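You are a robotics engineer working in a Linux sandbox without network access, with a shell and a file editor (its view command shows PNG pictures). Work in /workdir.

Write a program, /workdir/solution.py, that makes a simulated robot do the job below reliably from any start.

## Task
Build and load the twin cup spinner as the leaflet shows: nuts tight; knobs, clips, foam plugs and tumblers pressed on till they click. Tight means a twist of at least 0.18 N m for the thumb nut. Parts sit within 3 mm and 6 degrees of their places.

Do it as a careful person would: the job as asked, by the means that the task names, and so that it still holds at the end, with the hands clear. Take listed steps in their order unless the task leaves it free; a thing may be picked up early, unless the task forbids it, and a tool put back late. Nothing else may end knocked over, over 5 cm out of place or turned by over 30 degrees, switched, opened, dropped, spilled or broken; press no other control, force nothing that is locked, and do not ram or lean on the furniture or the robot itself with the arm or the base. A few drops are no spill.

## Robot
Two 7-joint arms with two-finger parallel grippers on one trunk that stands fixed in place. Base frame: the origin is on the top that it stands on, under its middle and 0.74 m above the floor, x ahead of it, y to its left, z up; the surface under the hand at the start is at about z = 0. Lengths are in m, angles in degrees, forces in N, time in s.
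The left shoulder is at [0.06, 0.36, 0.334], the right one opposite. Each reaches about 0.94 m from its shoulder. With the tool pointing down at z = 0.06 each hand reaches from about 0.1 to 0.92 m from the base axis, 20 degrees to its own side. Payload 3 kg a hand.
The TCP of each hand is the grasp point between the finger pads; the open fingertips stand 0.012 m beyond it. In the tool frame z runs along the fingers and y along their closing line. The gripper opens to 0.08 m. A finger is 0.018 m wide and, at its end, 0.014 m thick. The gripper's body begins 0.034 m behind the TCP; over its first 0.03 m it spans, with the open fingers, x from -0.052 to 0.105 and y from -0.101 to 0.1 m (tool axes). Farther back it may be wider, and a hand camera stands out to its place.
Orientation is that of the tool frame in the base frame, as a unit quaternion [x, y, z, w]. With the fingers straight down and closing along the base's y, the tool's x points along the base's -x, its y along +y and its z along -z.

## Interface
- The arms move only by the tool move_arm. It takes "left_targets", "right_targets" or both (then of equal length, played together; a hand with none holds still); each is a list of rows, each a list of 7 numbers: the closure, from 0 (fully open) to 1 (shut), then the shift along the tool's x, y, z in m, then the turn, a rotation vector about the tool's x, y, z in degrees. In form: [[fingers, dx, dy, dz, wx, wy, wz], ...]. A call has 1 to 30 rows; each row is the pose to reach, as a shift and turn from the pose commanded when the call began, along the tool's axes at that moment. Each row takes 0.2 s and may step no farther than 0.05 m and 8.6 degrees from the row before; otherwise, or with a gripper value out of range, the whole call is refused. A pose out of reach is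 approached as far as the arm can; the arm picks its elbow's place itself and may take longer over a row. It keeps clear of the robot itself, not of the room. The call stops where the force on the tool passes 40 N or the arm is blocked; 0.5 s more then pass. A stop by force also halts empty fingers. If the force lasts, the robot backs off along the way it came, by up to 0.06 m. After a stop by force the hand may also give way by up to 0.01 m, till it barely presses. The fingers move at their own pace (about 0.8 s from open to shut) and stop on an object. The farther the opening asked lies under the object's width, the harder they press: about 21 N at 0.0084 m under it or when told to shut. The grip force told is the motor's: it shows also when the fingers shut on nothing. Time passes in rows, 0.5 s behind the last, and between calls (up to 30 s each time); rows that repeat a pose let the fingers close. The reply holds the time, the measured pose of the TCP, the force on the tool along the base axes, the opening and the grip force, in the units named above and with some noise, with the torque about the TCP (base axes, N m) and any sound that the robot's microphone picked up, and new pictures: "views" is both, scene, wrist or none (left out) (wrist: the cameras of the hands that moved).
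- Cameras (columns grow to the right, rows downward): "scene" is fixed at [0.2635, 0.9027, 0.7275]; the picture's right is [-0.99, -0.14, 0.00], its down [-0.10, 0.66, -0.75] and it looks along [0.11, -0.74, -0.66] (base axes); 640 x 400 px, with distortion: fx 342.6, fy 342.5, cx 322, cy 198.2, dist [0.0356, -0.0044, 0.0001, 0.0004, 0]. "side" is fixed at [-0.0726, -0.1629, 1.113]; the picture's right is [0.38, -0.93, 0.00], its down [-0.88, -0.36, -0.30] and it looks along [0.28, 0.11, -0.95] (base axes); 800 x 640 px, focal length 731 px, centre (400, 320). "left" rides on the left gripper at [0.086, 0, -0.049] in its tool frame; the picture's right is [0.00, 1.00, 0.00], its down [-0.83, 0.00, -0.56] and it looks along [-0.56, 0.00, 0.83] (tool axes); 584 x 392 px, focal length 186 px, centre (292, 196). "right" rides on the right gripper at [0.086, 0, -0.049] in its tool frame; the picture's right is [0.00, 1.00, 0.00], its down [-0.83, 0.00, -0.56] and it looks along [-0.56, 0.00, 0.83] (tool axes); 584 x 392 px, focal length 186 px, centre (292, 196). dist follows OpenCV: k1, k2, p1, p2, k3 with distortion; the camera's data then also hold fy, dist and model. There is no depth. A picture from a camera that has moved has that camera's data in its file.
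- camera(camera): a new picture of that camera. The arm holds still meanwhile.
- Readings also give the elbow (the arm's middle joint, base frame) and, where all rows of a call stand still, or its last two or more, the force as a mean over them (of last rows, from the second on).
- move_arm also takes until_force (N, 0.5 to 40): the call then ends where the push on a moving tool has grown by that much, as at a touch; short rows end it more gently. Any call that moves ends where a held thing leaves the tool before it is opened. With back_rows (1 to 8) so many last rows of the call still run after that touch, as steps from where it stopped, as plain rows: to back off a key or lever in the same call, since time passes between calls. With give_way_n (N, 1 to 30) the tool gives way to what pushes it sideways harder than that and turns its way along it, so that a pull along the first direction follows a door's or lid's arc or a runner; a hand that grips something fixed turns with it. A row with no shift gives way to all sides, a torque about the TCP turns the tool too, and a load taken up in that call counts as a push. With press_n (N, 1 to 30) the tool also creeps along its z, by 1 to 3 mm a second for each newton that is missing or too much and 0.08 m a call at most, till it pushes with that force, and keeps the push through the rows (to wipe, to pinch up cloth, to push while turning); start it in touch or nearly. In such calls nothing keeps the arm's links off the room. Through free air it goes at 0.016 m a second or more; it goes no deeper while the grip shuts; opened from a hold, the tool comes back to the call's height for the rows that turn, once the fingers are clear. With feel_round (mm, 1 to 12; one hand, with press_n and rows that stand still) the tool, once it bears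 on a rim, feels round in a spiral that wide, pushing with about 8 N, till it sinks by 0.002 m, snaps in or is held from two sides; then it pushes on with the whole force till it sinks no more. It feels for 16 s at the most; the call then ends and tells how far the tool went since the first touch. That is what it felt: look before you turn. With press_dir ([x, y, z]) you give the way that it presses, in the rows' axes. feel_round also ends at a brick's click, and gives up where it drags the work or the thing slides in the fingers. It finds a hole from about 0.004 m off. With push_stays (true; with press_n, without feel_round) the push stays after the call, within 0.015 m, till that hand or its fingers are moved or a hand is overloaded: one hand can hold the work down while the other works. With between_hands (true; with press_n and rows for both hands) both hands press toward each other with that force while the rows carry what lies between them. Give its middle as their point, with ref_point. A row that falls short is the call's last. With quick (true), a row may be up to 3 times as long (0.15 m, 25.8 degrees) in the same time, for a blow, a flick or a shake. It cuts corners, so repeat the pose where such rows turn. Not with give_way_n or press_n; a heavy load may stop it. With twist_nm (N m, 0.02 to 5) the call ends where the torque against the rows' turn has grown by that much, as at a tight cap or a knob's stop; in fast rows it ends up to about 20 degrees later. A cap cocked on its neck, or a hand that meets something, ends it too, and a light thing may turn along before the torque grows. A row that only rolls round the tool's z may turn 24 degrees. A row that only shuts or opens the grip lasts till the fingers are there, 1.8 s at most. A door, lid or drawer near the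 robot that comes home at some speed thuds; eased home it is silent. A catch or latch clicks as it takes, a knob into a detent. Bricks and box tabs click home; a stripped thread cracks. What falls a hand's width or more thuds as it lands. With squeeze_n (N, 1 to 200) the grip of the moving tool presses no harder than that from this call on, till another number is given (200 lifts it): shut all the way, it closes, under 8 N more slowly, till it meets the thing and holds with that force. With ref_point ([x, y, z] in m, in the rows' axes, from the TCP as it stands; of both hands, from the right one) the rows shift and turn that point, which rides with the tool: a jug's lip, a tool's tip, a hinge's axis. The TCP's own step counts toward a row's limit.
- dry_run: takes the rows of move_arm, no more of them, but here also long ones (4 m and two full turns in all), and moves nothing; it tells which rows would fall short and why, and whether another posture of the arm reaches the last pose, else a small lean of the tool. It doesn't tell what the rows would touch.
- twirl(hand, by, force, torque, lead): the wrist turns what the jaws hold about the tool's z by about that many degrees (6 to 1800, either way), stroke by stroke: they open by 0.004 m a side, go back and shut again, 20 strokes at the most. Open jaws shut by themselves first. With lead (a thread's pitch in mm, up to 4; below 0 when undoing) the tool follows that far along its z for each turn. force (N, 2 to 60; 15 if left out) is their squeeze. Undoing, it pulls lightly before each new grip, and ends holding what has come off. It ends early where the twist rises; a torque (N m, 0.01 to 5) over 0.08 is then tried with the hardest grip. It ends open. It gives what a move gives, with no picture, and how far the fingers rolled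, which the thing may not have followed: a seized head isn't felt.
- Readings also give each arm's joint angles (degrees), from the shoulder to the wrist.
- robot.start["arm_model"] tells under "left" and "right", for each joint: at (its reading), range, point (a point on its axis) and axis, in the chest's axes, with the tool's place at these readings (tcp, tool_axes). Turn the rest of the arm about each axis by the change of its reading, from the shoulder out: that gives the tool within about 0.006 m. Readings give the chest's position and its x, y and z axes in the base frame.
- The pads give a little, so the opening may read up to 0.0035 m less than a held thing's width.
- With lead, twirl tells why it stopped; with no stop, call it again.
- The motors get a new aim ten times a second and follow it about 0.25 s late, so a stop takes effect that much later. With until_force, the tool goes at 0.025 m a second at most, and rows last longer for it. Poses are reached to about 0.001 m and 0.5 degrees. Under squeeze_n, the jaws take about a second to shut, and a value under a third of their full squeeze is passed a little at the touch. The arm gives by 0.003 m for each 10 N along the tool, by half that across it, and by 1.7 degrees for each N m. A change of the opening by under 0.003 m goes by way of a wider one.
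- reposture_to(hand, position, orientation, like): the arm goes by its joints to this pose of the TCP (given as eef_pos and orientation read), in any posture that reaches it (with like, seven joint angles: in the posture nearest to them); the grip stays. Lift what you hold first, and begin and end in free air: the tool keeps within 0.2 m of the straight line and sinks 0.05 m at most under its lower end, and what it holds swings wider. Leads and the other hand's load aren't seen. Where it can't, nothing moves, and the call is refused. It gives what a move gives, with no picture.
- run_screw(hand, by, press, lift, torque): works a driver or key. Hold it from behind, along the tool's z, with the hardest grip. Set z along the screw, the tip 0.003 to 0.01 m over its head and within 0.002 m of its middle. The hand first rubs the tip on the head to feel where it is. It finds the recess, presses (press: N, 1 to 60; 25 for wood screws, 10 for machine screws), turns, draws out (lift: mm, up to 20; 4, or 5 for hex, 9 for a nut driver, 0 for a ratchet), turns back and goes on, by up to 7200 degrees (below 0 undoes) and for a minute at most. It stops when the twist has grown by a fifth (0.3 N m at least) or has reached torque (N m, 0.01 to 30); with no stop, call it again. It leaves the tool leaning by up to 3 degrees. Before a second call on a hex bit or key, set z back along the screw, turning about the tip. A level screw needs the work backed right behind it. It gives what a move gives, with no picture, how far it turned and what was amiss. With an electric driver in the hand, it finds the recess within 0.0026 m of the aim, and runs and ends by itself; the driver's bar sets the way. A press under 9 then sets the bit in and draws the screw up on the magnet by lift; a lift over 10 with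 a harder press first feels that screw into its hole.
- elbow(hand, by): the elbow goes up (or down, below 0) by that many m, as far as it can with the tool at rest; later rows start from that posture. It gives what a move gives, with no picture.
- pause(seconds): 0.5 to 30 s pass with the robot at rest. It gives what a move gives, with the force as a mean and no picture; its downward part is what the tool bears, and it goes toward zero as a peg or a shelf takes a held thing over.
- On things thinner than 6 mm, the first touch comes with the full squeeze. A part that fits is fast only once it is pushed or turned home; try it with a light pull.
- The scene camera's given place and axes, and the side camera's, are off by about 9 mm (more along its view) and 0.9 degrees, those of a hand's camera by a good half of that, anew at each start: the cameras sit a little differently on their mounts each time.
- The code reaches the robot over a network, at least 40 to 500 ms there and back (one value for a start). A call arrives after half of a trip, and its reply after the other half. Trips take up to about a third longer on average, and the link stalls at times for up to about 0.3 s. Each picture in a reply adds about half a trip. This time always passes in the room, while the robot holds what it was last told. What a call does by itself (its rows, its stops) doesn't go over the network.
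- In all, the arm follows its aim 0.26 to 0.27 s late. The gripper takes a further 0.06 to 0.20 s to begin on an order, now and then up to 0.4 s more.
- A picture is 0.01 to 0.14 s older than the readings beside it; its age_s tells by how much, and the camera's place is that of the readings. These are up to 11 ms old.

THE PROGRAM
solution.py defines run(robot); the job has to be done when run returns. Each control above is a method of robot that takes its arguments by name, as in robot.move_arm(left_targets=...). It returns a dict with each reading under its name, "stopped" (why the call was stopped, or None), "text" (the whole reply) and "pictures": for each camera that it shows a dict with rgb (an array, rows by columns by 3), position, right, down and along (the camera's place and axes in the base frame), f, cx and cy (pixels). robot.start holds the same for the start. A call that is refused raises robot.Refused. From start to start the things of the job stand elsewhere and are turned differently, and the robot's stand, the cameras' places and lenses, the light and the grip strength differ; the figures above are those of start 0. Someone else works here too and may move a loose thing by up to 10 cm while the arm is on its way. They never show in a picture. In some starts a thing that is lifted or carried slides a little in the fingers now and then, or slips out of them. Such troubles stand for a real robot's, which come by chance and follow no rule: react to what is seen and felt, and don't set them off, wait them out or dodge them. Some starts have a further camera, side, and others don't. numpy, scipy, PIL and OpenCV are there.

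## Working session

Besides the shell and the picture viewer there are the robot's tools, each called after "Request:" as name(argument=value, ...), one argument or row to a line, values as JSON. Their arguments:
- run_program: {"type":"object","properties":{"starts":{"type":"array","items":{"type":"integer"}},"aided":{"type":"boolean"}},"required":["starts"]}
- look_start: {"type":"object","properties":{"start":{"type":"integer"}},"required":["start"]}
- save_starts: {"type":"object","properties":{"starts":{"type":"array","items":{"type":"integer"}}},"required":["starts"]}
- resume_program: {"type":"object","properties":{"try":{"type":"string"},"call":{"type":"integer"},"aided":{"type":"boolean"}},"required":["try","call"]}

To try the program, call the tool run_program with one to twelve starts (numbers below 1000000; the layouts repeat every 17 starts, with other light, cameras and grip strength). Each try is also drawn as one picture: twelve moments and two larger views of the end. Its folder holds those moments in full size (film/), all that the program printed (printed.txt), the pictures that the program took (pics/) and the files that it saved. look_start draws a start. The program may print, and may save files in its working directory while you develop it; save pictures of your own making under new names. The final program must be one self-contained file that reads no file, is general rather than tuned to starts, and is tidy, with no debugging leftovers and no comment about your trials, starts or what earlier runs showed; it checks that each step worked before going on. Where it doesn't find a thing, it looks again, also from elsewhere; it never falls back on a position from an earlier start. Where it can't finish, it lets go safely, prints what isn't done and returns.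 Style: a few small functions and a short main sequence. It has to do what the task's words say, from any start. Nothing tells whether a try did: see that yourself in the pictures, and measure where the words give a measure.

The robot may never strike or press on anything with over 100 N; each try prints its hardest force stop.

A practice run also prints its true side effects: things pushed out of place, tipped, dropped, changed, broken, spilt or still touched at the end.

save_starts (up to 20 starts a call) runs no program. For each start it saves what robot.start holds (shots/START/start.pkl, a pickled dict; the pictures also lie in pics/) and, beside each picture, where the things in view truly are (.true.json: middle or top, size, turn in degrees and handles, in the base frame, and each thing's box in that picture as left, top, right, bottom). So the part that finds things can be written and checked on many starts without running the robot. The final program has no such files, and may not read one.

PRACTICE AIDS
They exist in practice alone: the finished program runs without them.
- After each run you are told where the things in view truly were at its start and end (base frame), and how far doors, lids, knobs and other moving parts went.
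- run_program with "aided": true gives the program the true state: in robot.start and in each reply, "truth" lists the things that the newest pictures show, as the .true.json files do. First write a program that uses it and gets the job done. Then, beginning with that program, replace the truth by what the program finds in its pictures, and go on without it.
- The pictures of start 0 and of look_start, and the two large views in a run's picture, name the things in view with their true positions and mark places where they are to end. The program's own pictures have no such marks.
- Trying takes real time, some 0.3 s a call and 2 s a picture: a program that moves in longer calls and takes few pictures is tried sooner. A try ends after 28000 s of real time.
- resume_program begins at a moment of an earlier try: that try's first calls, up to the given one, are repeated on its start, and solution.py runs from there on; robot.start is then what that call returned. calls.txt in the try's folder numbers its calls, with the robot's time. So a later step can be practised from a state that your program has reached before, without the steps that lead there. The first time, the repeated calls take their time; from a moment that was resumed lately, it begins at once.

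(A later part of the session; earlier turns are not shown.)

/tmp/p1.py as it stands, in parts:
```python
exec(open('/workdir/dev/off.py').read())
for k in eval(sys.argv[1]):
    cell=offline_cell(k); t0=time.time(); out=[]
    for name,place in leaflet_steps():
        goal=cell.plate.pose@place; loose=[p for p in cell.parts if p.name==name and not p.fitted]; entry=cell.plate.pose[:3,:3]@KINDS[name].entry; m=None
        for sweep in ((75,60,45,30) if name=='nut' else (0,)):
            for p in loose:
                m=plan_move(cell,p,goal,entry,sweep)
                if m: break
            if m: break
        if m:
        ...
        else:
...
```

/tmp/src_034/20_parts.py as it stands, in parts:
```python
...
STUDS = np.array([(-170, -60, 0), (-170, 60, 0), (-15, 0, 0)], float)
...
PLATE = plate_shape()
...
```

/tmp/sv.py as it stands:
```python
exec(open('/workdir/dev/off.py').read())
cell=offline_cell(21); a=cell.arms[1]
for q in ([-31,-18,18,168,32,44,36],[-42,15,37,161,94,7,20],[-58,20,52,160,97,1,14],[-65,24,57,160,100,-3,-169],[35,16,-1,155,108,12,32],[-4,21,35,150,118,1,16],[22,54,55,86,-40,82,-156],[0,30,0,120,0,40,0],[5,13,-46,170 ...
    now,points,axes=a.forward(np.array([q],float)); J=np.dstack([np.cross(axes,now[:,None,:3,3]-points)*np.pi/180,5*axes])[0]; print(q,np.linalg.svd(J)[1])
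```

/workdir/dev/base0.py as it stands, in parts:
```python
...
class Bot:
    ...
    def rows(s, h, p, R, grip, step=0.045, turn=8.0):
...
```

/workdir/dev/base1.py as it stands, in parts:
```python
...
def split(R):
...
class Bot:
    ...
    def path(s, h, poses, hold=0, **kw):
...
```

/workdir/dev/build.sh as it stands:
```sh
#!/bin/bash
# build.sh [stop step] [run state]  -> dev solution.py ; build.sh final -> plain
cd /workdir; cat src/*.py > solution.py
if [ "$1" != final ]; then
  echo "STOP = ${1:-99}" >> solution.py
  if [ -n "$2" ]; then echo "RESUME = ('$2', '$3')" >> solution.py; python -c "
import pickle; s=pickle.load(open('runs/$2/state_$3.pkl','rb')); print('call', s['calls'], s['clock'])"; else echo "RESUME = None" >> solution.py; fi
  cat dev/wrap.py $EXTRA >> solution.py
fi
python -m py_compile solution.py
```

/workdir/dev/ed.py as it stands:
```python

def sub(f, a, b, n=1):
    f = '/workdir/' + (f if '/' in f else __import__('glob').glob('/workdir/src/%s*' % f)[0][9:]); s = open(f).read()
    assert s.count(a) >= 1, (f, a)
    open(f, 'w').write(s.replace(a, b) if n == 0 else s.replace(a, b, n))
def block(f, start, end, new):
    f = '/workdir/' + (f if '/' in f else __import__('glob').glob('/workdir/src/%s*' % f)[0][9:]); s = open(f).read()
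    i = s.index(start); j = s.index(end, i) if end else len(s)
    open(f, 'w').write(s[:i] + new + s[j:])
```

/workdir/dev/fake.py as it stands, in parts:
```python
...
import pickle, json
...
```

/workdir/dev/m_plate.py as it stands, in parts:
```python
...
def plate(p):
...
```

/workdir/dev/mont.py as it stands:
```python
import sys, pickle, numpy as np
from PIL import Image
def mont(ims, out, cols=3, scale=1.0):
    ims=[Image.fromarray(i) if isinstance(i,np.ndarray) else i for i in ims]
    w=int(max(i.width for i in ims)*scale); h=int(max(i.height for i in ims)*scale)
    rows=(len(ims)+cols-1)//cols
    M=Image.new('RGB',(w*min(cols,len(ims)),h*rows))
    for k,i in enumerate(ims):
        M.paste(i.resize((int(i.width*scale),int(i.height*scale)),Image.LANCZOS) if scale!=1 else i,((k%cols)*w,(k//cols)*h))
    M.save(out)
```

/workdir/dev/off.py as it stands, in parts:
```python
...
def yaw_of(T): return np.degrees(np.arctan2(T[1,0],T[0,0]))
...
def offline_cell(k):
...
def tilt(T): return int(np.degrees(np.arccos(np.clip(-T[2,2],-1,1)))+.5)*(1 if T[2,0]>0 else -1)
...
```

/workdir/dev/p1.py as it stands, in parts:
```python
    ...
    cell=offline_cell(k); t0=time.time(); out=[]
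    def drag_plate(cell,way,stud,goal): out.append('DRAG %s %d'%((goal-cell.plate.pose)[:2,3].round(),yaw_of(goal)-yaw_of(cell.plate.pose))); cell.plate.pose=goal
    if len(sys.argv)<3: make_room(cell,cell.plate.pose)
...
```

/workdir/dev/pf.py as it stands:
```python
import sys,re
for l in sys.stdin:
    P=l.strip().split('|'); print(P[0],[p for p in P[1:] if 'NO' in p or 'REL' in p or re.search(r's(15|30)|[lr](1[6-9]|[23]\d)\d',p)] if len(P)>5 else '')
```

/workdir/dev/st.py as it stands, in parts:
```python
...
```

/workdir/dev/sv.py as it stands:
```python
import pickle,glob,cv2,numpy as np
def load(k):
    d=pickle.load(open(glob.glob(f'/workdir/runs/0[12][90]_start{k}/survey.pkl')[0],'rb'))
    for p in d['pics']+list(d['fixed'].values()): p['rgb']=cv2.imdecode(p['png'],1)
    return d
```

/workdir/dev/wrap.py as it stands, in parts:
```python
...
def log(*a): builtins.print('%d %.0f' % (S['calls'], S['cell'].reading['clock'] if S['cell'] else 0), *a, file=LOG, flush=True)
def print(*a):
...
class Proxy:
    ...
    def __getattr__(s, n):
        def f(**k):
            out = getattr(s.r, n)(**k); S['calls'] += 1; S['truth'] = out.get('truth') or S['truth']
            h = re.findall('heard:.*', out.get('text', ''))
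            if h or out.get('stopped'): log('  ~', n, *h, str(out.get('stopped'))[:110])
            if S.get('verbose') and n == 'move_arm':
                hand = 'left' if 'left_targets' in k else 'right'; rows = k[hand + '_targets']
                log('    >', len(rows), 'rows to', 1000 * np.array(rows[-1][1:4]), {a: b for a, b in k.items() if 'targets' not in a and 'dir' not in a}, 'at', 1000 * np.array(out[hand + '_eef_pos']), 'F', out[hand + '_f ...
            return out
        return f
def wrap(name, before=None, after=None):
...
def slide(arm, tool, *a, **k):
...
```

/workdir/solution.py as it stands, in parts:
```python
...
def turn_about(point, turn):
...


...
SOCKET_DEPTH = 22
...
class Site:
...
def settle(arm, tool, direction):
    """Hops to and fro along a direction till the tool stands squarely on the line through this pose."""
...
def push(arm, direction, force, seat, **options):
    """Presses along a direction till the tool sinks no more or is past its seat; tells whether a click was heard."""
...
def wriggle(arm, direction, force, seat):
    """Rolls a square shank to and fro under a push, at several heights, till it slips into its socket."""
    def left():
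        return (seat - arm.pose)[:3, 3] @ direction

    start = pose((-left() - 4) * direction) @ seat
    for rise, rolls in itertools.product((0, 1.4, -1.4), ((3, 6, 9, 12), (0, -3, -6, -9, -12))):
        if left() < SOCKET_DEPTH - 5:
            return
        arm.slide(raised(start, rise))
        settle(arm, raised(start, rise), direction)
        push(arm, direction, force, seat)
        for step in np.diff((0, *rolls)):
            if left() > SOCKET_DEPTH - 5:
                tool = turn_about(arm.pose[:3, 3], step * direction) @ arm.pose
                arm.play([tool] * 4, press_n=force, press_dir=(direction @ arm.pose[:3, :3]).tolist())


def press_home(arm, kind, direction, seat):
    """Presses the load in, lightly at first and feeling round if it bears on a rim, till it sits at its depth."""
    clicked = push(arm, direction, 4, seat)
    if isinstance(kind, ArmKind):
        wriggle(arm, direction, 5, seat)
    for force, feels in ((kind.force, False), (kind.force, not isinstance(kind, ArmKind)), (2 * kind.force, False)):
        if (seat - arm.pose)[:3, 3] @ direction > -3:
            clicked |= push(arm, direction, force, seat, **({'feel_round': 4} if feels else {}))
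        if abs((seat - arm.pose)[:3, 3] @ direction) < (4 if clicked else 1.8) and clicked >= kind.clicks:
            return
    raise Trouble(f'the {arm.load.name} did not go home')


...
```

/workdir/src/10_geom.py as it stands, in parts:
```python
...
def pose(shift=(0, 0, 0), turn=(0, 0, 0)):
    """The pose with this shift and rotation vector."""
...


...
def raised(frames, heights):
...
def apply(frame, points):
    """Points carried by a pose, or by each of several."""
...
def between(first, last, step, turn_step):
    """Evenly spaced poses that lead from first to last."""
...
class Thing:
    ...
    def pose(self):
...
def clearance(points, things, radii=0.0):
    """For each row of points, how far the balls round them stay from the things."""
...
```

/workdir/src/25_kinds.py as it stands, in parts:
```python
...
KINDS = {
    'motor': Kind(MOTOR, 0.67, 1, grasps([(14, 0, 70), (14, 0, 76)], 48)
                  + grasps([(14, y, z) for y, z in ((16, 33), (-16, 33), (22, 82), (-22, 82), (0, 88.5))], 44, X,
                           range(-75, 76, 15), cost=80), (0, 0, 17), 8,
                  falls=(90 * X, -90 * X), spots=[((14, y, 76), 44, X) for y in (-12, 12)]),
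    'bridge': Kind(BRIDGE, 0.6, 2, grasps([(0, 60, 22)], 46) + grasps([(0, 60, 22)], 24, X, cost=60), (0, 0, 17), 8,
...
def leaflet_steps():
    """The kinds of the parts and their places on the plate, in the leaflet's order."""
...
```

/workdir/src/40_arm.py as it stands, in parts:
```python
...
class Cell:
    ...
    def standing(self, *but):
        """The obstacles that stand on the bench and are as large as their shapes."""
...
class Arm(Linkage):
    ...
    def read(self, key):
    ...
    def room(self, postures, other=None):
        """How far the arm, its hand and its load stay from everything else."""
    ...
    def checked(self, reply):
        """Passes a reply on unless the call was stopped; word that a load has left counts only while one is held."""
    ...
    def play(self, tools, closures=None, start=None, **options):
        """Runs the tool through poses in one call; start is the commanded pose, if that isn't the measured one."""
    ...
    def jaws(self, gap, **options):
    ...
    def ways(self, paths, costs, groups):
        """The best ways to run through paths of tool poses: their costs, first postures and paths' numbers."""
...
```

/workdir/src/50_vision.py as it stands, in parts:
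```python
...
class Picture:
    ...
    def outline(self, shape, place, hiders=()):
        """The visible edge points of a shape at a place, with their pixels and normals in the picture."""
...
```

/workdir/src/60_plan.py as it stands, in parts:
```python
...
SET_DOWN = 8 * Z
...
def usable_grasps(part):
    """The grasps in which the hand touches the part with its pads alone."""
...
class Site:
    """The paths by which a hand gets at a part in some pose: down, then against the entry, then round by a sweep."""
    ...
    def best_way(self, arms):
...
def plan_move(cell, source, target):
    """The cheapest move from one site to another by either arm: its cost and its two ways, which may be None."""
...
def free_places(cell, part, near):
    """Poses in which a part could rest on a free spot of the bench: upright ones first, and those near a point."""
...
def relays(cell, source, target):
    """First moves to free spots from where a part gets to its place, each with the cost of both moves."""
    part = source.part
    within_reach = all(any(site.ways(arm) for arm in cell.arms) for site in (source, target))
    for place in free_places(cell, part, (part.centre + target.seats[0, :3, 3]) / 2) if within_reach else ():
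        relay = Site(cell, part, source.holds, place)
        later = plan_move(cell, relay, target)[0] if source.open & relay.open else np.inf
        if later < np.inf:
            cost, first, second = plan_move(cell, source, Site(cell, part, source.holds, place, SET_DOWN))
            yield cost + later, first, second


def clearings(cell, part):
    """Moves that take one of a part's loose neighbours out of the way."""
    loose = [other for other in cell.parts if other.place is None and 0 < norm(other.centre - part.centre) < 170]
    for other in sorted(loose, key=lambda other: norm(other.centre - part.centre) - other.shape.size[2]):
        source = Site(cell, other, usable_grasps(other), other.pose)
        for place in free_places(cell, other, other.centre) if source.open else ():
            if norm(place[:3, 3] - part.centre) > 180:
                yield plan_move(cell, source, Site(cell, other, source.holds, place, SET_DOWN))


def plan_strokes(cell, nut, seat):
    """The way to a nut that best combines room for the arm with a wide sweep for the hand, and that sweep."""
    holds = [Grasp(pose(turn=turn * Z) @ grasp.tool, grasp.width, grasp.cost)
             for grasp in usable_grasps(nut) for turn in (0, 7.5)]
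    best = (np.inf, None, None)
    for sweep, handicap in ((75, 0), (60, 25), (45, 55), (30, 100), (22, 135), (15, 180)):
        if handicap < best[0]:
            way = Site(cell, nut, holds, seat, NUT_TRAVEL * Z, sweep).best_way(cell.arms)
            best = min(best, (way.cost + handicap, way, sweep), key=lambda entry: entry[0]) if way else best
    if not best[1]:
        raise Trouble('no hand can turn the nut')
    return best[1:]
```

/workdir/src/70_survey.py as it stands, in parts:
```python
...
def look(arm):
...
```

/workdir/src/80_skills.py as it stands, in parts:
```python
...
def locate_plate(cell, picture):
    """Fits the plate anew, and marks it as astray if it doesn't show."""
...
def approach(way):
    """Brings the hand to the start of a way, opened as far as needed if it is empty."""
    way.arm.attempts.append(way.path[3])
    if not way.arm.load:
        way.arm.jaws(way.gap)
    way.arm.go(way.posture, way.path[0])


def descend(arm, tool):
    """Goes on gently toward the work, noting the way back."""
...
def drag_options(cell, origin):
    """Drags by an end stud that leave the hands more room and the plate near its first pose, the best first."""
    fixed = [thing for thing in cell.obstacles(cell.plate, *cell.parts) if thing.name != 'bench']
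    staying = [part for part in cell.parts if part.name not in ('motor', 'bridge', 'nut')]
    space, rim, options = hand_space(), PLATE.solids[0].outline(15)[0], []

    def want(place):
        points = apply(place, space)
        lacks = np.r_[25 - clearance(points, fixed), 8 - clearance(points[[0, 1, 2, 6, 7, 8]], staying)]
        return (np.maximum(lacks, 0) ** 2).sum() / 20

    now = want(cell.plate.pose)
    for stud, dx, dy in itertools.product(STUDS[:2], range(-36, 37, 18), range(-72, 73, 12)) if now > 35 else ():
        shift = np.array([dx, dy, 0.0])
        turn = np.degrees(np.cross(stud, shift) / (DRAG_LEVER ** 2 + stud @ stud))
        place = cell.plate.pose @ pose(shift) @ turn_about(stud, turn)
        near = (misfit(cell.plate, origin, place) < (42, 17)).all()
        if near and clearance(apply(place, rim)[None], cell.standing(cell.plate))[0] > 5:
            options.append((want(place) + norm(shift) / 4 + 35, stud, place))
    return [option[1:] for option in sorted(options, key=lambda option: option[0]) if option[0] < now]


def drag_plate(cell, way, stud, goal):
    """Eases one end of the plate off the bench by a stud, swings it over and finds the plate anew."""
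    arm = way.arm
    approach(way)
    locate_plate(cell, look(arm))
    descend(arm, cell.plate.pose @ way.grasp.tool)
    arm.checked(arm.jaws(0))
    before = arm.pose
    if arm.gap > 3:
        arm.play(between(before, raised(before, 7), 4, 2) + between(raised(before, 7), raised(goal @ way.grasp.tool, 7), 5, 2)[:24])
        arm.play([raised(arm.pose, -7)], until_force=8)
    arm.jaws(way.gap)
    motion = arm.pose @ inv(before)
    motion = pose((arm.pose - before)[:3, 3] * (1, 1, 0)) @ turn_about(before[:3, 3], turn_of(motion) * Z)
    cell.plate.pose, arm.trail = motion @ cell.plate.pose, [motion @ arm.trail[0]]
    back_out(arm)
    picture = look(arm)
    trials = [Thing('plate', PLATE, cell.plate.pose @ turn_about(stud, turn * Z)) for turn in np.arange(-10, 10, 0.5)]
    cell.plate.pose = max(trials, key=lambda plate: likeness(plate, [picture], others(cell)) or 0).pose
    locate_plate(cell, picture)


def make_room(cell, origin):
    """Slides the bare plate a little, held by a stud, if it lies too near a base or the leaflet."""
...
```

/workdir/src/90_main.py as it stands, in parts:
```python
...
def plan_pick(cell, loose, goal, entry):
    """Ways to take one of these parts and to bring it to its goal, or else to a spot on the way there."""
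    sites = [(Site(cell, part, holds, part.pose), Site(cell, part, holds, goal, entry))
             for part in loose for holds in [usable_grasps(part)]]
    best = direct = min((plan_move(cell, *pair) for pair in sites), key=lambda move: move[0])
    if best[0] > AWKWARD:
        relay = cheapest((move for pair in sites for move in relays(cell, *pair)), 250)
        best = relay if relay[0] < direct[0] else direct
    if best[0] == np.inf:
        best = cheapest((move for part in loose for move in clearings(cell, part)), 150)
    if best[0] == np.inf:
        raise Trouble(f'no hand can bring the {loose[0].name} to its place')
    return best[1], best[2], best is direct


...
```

View /workdir/runs/035_start6/pics/000_side.png

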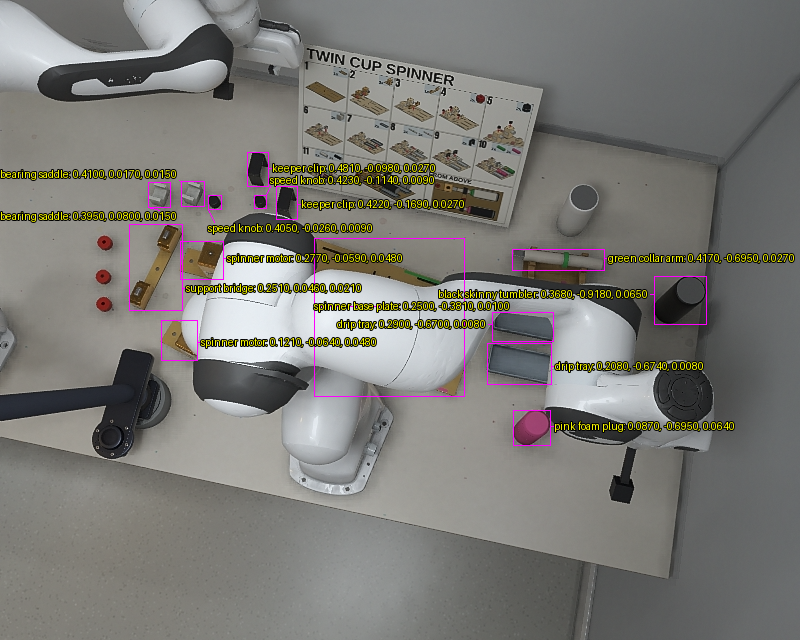

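```bash
cd /workdir && cat > /tmp/l6.py <<'EOF'
exec(open('/workdir/dev/off.py').read())
cell=offline_cell(23); P0=cell.plate.pose.copy(); print(P0[:3,3],cell.room['leaflet'].pose[:3,3],[a.home for a in cell.arms])
orig=[p.pose for p in cell.parts]
for dx,dy,yaw in eval(sys.argv[1]):
    cell.plate.pose=pose((dx,dy,0))@P0@pose(turn=yaw*Z); out=[]
    for p,o in zip(cell.parts,orig): p.pose,p.place=o,None
    rim=PLATE.solids[0].outline(15)[0]; out.append('room %d'%clearance(apply(cell.plate.pose,rim)[None],cell.standing(cell.plate))[0])
    for name,place in leaflet_steps()[:16]:
        goal=cell.plate.pose@place; entry=cell.plate.pose[:3,:3]@KINDS[name].entry
        p=[p for p in cell.parts if p.name==name and p.place is None][0]
        s=Site(cell,p,usable_grasps(p),goal,entry)
        c=[min([w.cost for w in s.ways(a)],default=999) for a in cell.arms]
        if min(c)>60: out.append('%s%+d %d/%d(%d)'%(name.split()[-1][:3],place[1,3]/60,*c,len(s.open)))
        p.pose=goal; p.place=place
        if name=='nut':
            try: w,sw=plan_strokes(cell,p,pose(-6.7*Z)@goal); out.append('s%d %s%d'%(sw,w.arm.name[0],w.cost))
            except Trouble: out.append('NOSTROKE')
    print(dx,dy,yaw,' | '.join(out),flush=True)
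EOF
export OMP_NUM_THREADS=1; python /tmp/l6.py "[(38,5,-8),(45,0,0),(45,0,8),(45,0,-15),(30,30,0),(30,-30,0)]" > /tmp/a.txt & python /tmp/l6.py "[(55,0,0),(70,0,0),(85,0,0),(70,0,8),(100,0,0)]"; wait; cat /tmp/a.txt
```

```text
[ 250.6  -380.74    0.32] [ 467.57 -386.3     0.  ] [array([-75., -25.,   0., 115.,   0.,  85.,   0.]), array([-75., -25.,   0., 115.,   0.,  85.,   0.])]
55 0 0 room 19 | bri+0 999/89(3) | s15 l42 | s75 l48 | s22 l52 | sad-1 156/90(2) | tra-1 999/67(17) | arm-1 999/70(12) | cli-1 999/162(2)
70 0 0 room 16 | bri+0 999/80(4) | s15 l45 | s75 l46 | s22 l54 | tra-1 197/73(17) | arm-1 63/65(28) | cli-1 999/129(6)
85 0 0 room 10 | bri+0 999/83(5) | NOSTROKE | s75 l54 | s22 l72 | tra-1 999/62(17) | cli-1 999/117(7)
70 0 8 room 7 | s22 l48 | s75 l56 | s22 l46 | sad-1 80/83(16) | cli-1 999/128(6)
100 0 0 room -2 | bri+0 999/999(3) | nut+1 999/999(0) | NOSTROKE | s30 l44 | s15 l28 | cli-1 73/109(7)
[ 250.6  -380.74    0.32] [ 467.57 -386.3     0.  ] [array([-75., -25.,   0., 115.,   0.,  85.,   0.]), array([-75., -25.,   0., 115.,   0.,  85.,   0.])]
38 5 -8 room 18 | bri+0 999/999(3) | s15 l42 | s75 l44 | s15 l47 | sad+1 90/74(18) | sad-1 167/98(2) | tra-1 999/999(3) | arm-1 999/999(0) | cli+1 65/93(8) | cli-1 999/189(2)
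45 0 0 room 21 | bri+0 999/103(3) | s15 l42 | s75 l49 | s22 l50 | sad-1 154/98(2) | tra-1 999/73(14) | arm-1 999/73(6) | cli-1 999/191(2)
45 0 8 room 11 | bri+0 999/71(3) | s45 l49 | s75 l65 | s22 l53 | sad-1 130/103(2) | cli-1 999/195(2)
45 0 -15 room 7 | bri+0 999/999(3) | NOSTROKE | s30 l35 | s15 l42 | sad+1 999/71(17) | tra-1 999/999(0) | arm+1 123/61(28) | arm-1 999/999(0) | cli+1 60/85(8) | cli-1 999/170(4)
30 30 0 room -1 | bri+0 999/999(3) | s30 l45 | s75 r89 | s30 l75 | sad-1 126/120(2) | tra-1 999/999(3) | arm-1 999/999(0) | cli-1 999/214(1)
30 -30 0 room 0 | bri+0 999/85(3) | s75 r80 | s75 l51 | s15 r145 | sad-1 999/103(2) | arm-1 999/60(14) | cli-1 999/999(1)
```

```bash
cd /workdir && python - <<'EOF'
exec(open('dev/ed.py').read())
sub('80','"""Drags by an end stud that leave','"""Drags by a stud that leave')
sub('80',"itertools.product(STUDS[:2], range(-36, 37, 18), range(-72, 73, 12))","itertools.product(STUDS, range(-36, 37, 18), range(-72, 73, 9))")
sub('80',"< (42, 17)).all()","< (46, 17)).all()")
block('80','def drag_plate','    arm.jaws(way.gap)\n    motion','''def drag_plate(cell, way, stud, goal):
    """Takes about half the plate's weight by a stud, draws it over the bench and finds it anew."""
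    arm, lift = way.arm, 7 if stud[1] else 4.5
    approach(way)
    locate_plate(cell, look(arm))
    descend(arm, cell.plate.pose @ way.grasp.tool)
    arm.checked(arm.jaws(0))
    before = arm.pose
    if arm.gap > 3:
        first, last = raised([before, goal @ way.grasp.tool], lift)
        arm.play(between(before, first, 4, 2) + between(first, last, 4, 2)[:26])
        arm.play([raised(arm.pose, -lift)], until_force=8)
''')
EOF
cat > /tmp/dr.py <<'EOF'
exec(open('/workdir/dev/off.py').read())
for k in eval(sys.argv[1]):
    cell=offline_cell(k); P0=cell.plate.pose.copy(); out=[]
    def drag_plate(cell,way,stud,goal): out.append('%s %s %s%d %d -> %s %d'%(stud[:2],(goal-cell.plate.pose)[:2,3].round(),way.arm.name[0],way.cost,tilt(way.path[0]),(goal-P0)[:2,3].round(),yaw_of(goal)-yaw_of(P0))); cell.plate.pose=goal
    make_room(cell,P0); print(k%17,out,flush=True)
EOF
export OMP_NUM_THREADS=1; python /tmp/dr.py "range(17,25)" > /tmp/a.txt & python /tmp/dr.py "range(25,34)" > /tmp/b.txt; wait; cat /tmp/a.txt /tmp/b.txt
```

```text
0 ['[-170.   60.] [26. 35.] r-4 -15 -> [26. 35.] -1']
1 ['[-170.   60.] [ 43. -11.] r-7 0 -> [ 43. -11.] -11']
2 ['[-170.  -60.] [-16.   4.] l13 0 -> [-16.   4.] 3']
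3 ['[-170.   60.] [-16.  -1.] r19 0 -> [-16.  -1.] 3']
4 []
5 ['[-170.  -60.] [-2. 33.] l-1 15 -> [-2. 33.] -4']
6 ['[-15.   0.] [44. -6.] r100 30 -> [44. -6.] 0']
7 ['[-170.  -60.] [-18.  28.] r-4 -15 -> [-18.  28.] 3']
8 ['[-170.   60.] [-16.  -1.] r23 0 -> [-16.  -1.] 3']
9 []
10 []
11 []
12 ['[-170.   60.] [-27. -19.] r11 15 -> [-27. -19.] 3']
13 []
14 ['[-170.   60.] [20. 10.] l-1 30 -> [20. 10.] -4']
15 ['[-15.   0.] [-32.  32.] r3 30 -> [-32.  32.] 0']
16 []
```

```bash
cd /workdir && python - <<'EOF'
exec(open('dev/ed.py').read())
sub('80',"norm(shift) / 4 + 35, stud, place)","norm(shift) / 4 + (35 if stud[1] else 60), stud, place)")
block('60','def clearings','def plan_strokes','''def clearings(cell, source, target):
    """Moves that take a loose neighbour away from a part, or from its place if no hand gets there."""
    point = source.part.centre if target.best_way(cell.arms) else target.seats[:, :3, 3].mean(0)
    loose = [other for other in cell.parts if other.place is None and other is not source.part]
    for other in sorted(loose, key=lambda other: norm(other.centre - point) - other.shape.size[2]):
        if norm(other.centre - point) < 170:
            site = Site(cell, other, usable_grasps(other), other.pose)
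            for place in free_places(cell, other, other.centre) if site.open else ():
                if norm(place[:3, 3] - point) > 180:
                    yield plan_move(cell, site, Site(cell, other, site.holds, place, SET_DOWN))


''')
sub('60',"all(any(site.ways(arm) for arm in cell.arms) for site in (source, target))","source.best_way(cell.arms) and target.best_way(cell.arms)")
sub('90',"(move for part in loose for move in clearings(cell, part))","(move for pair in sites for move in clearings(cell, *pair))")
EOF
export OMP_NUM_THREADS=1; python dev/p1.py "[23,17,18,32]" > /tmp/a.txt & python dev/p1.py "[28,25,31,33]" > /tmp/b.txt; wait; cat /tmp/a.txt /tmp/b.txt | python dev/pf.py; grep '^23' /tmp/a.txt
```

```text
23 66 DRAG [44. -6.] 0 ['nut r46 18/18 s15 l42 -18', 'tra r116 30/30 REL', 'arm r26 0/-3 REL', 'arm r165 42/45', 'cli l21 -30/-30 REL', 'cli r252 45/45']
17 60 DRAG [26. 35.] -1 ['mot r205 -15/-15', 'nut l23 27/27 s30 l50 27', 'nut l74 54/54 s30 l146 36']
18 71 DRAG [ 43. -11.] -11 ['mot l132 60/60 REL']
32 53 DRAG [-27.  34.] 1 ['nut l55 18/18 s30 l51 0', 'cli l207 45/45']
28 55 mot r15 15/15 ['cli r34 0/0 REL', 'cli l4 15/15 REL', 'plu r24 30/30 REL', 'tra r212 45/45', 'arm r26 0/-3 REL']
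25 63 DRAG [-16.  -1.] 3 ['nut l62 18/18 s30 l59 0', 'sad l65 45/45 REL', 'tra r51 30/30 REL', 'arm r44 0/-3 REL']
31 79 DRAG [20. 10.] -4 ['tra r174 30/30 REL', 'arm r56 0/-3 REL']
33 52 mot r14 0/0 ['tra r154 30/30 REL', 'arm r45 0/-3 REL']
23 66 DRAG [44. -6.] 0|mot r23 45/45|mot l107 0/0|bri r128 45/45|nut r46 18/18 s15 l42 -18|nut l31 45/45 s75 l46 -27|nut l84 -18/-18 s22 l52 9|kno r30 30/30|kno l48 0/0|sad l25 15/15|sad r137 45/45|tra r146 15/15|tra r116 30/30 REL|tra r81 45/45|arm r116 30/30|arm r26 0/-3 REL|arm r165 42/45|cli l43 15/15|cli l21 -30/-30 REL|cli r252 45/45|plu r17 60/-41|plu r26 -30/60|tum r32 -30/64|tum r29 -30/60
```

```bash
cd /workdir && python - <<'EOF'
exec(open('dev/ed.py').read())
block('80',"    for rise, rolls in itertools","def press_home","""    for rise, roll in itertools.product((0, 1.4, -1.4), (3, -3)):
        if left() < SOCKET_DEPTH - 5:
            return
        arm.slide(raised(start, rise))
        settle(arm, raised(start, rise), direction)
        push(arm, direction, force, seat)
        for _ in range(4):
            if left() > SOCKET_DEPTH - 5:
                tool = turn_about(arm.pose[:3, 3], roll * direction) @ arm.pose
                arm.play([tool] * 5, press_n=force, press_dir=(direction @ arm.pose[:3, :3]).tolist())


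""")
sub('dev/wrap.py',"""if S.get('verbose') and n == 'move_arm':""","""if S.get('verbose') and n == 'move_arm' and 'press_n' in k:""")
block('dev/wrap.py',"                log('    >'","            return out","""                R = S['cell'].plate.pose; log('    >', len(rows), 'turn %.0f' % norm(rows[-1][4:]), 'at', apply(inv(R), 1000 * np.array(out[hand + '_eef_pos']))[0], 'F', np.array(out[hand + '_force']) @ R[:3, :3], 'T', (100 * np.array(out[hand + '_torque']) @ R[:3, :3]).round())
""")
EOF
dev/build.sh; python -m pyflakes solution.py 2>/dev/null | head
```

```text
(no output)
```

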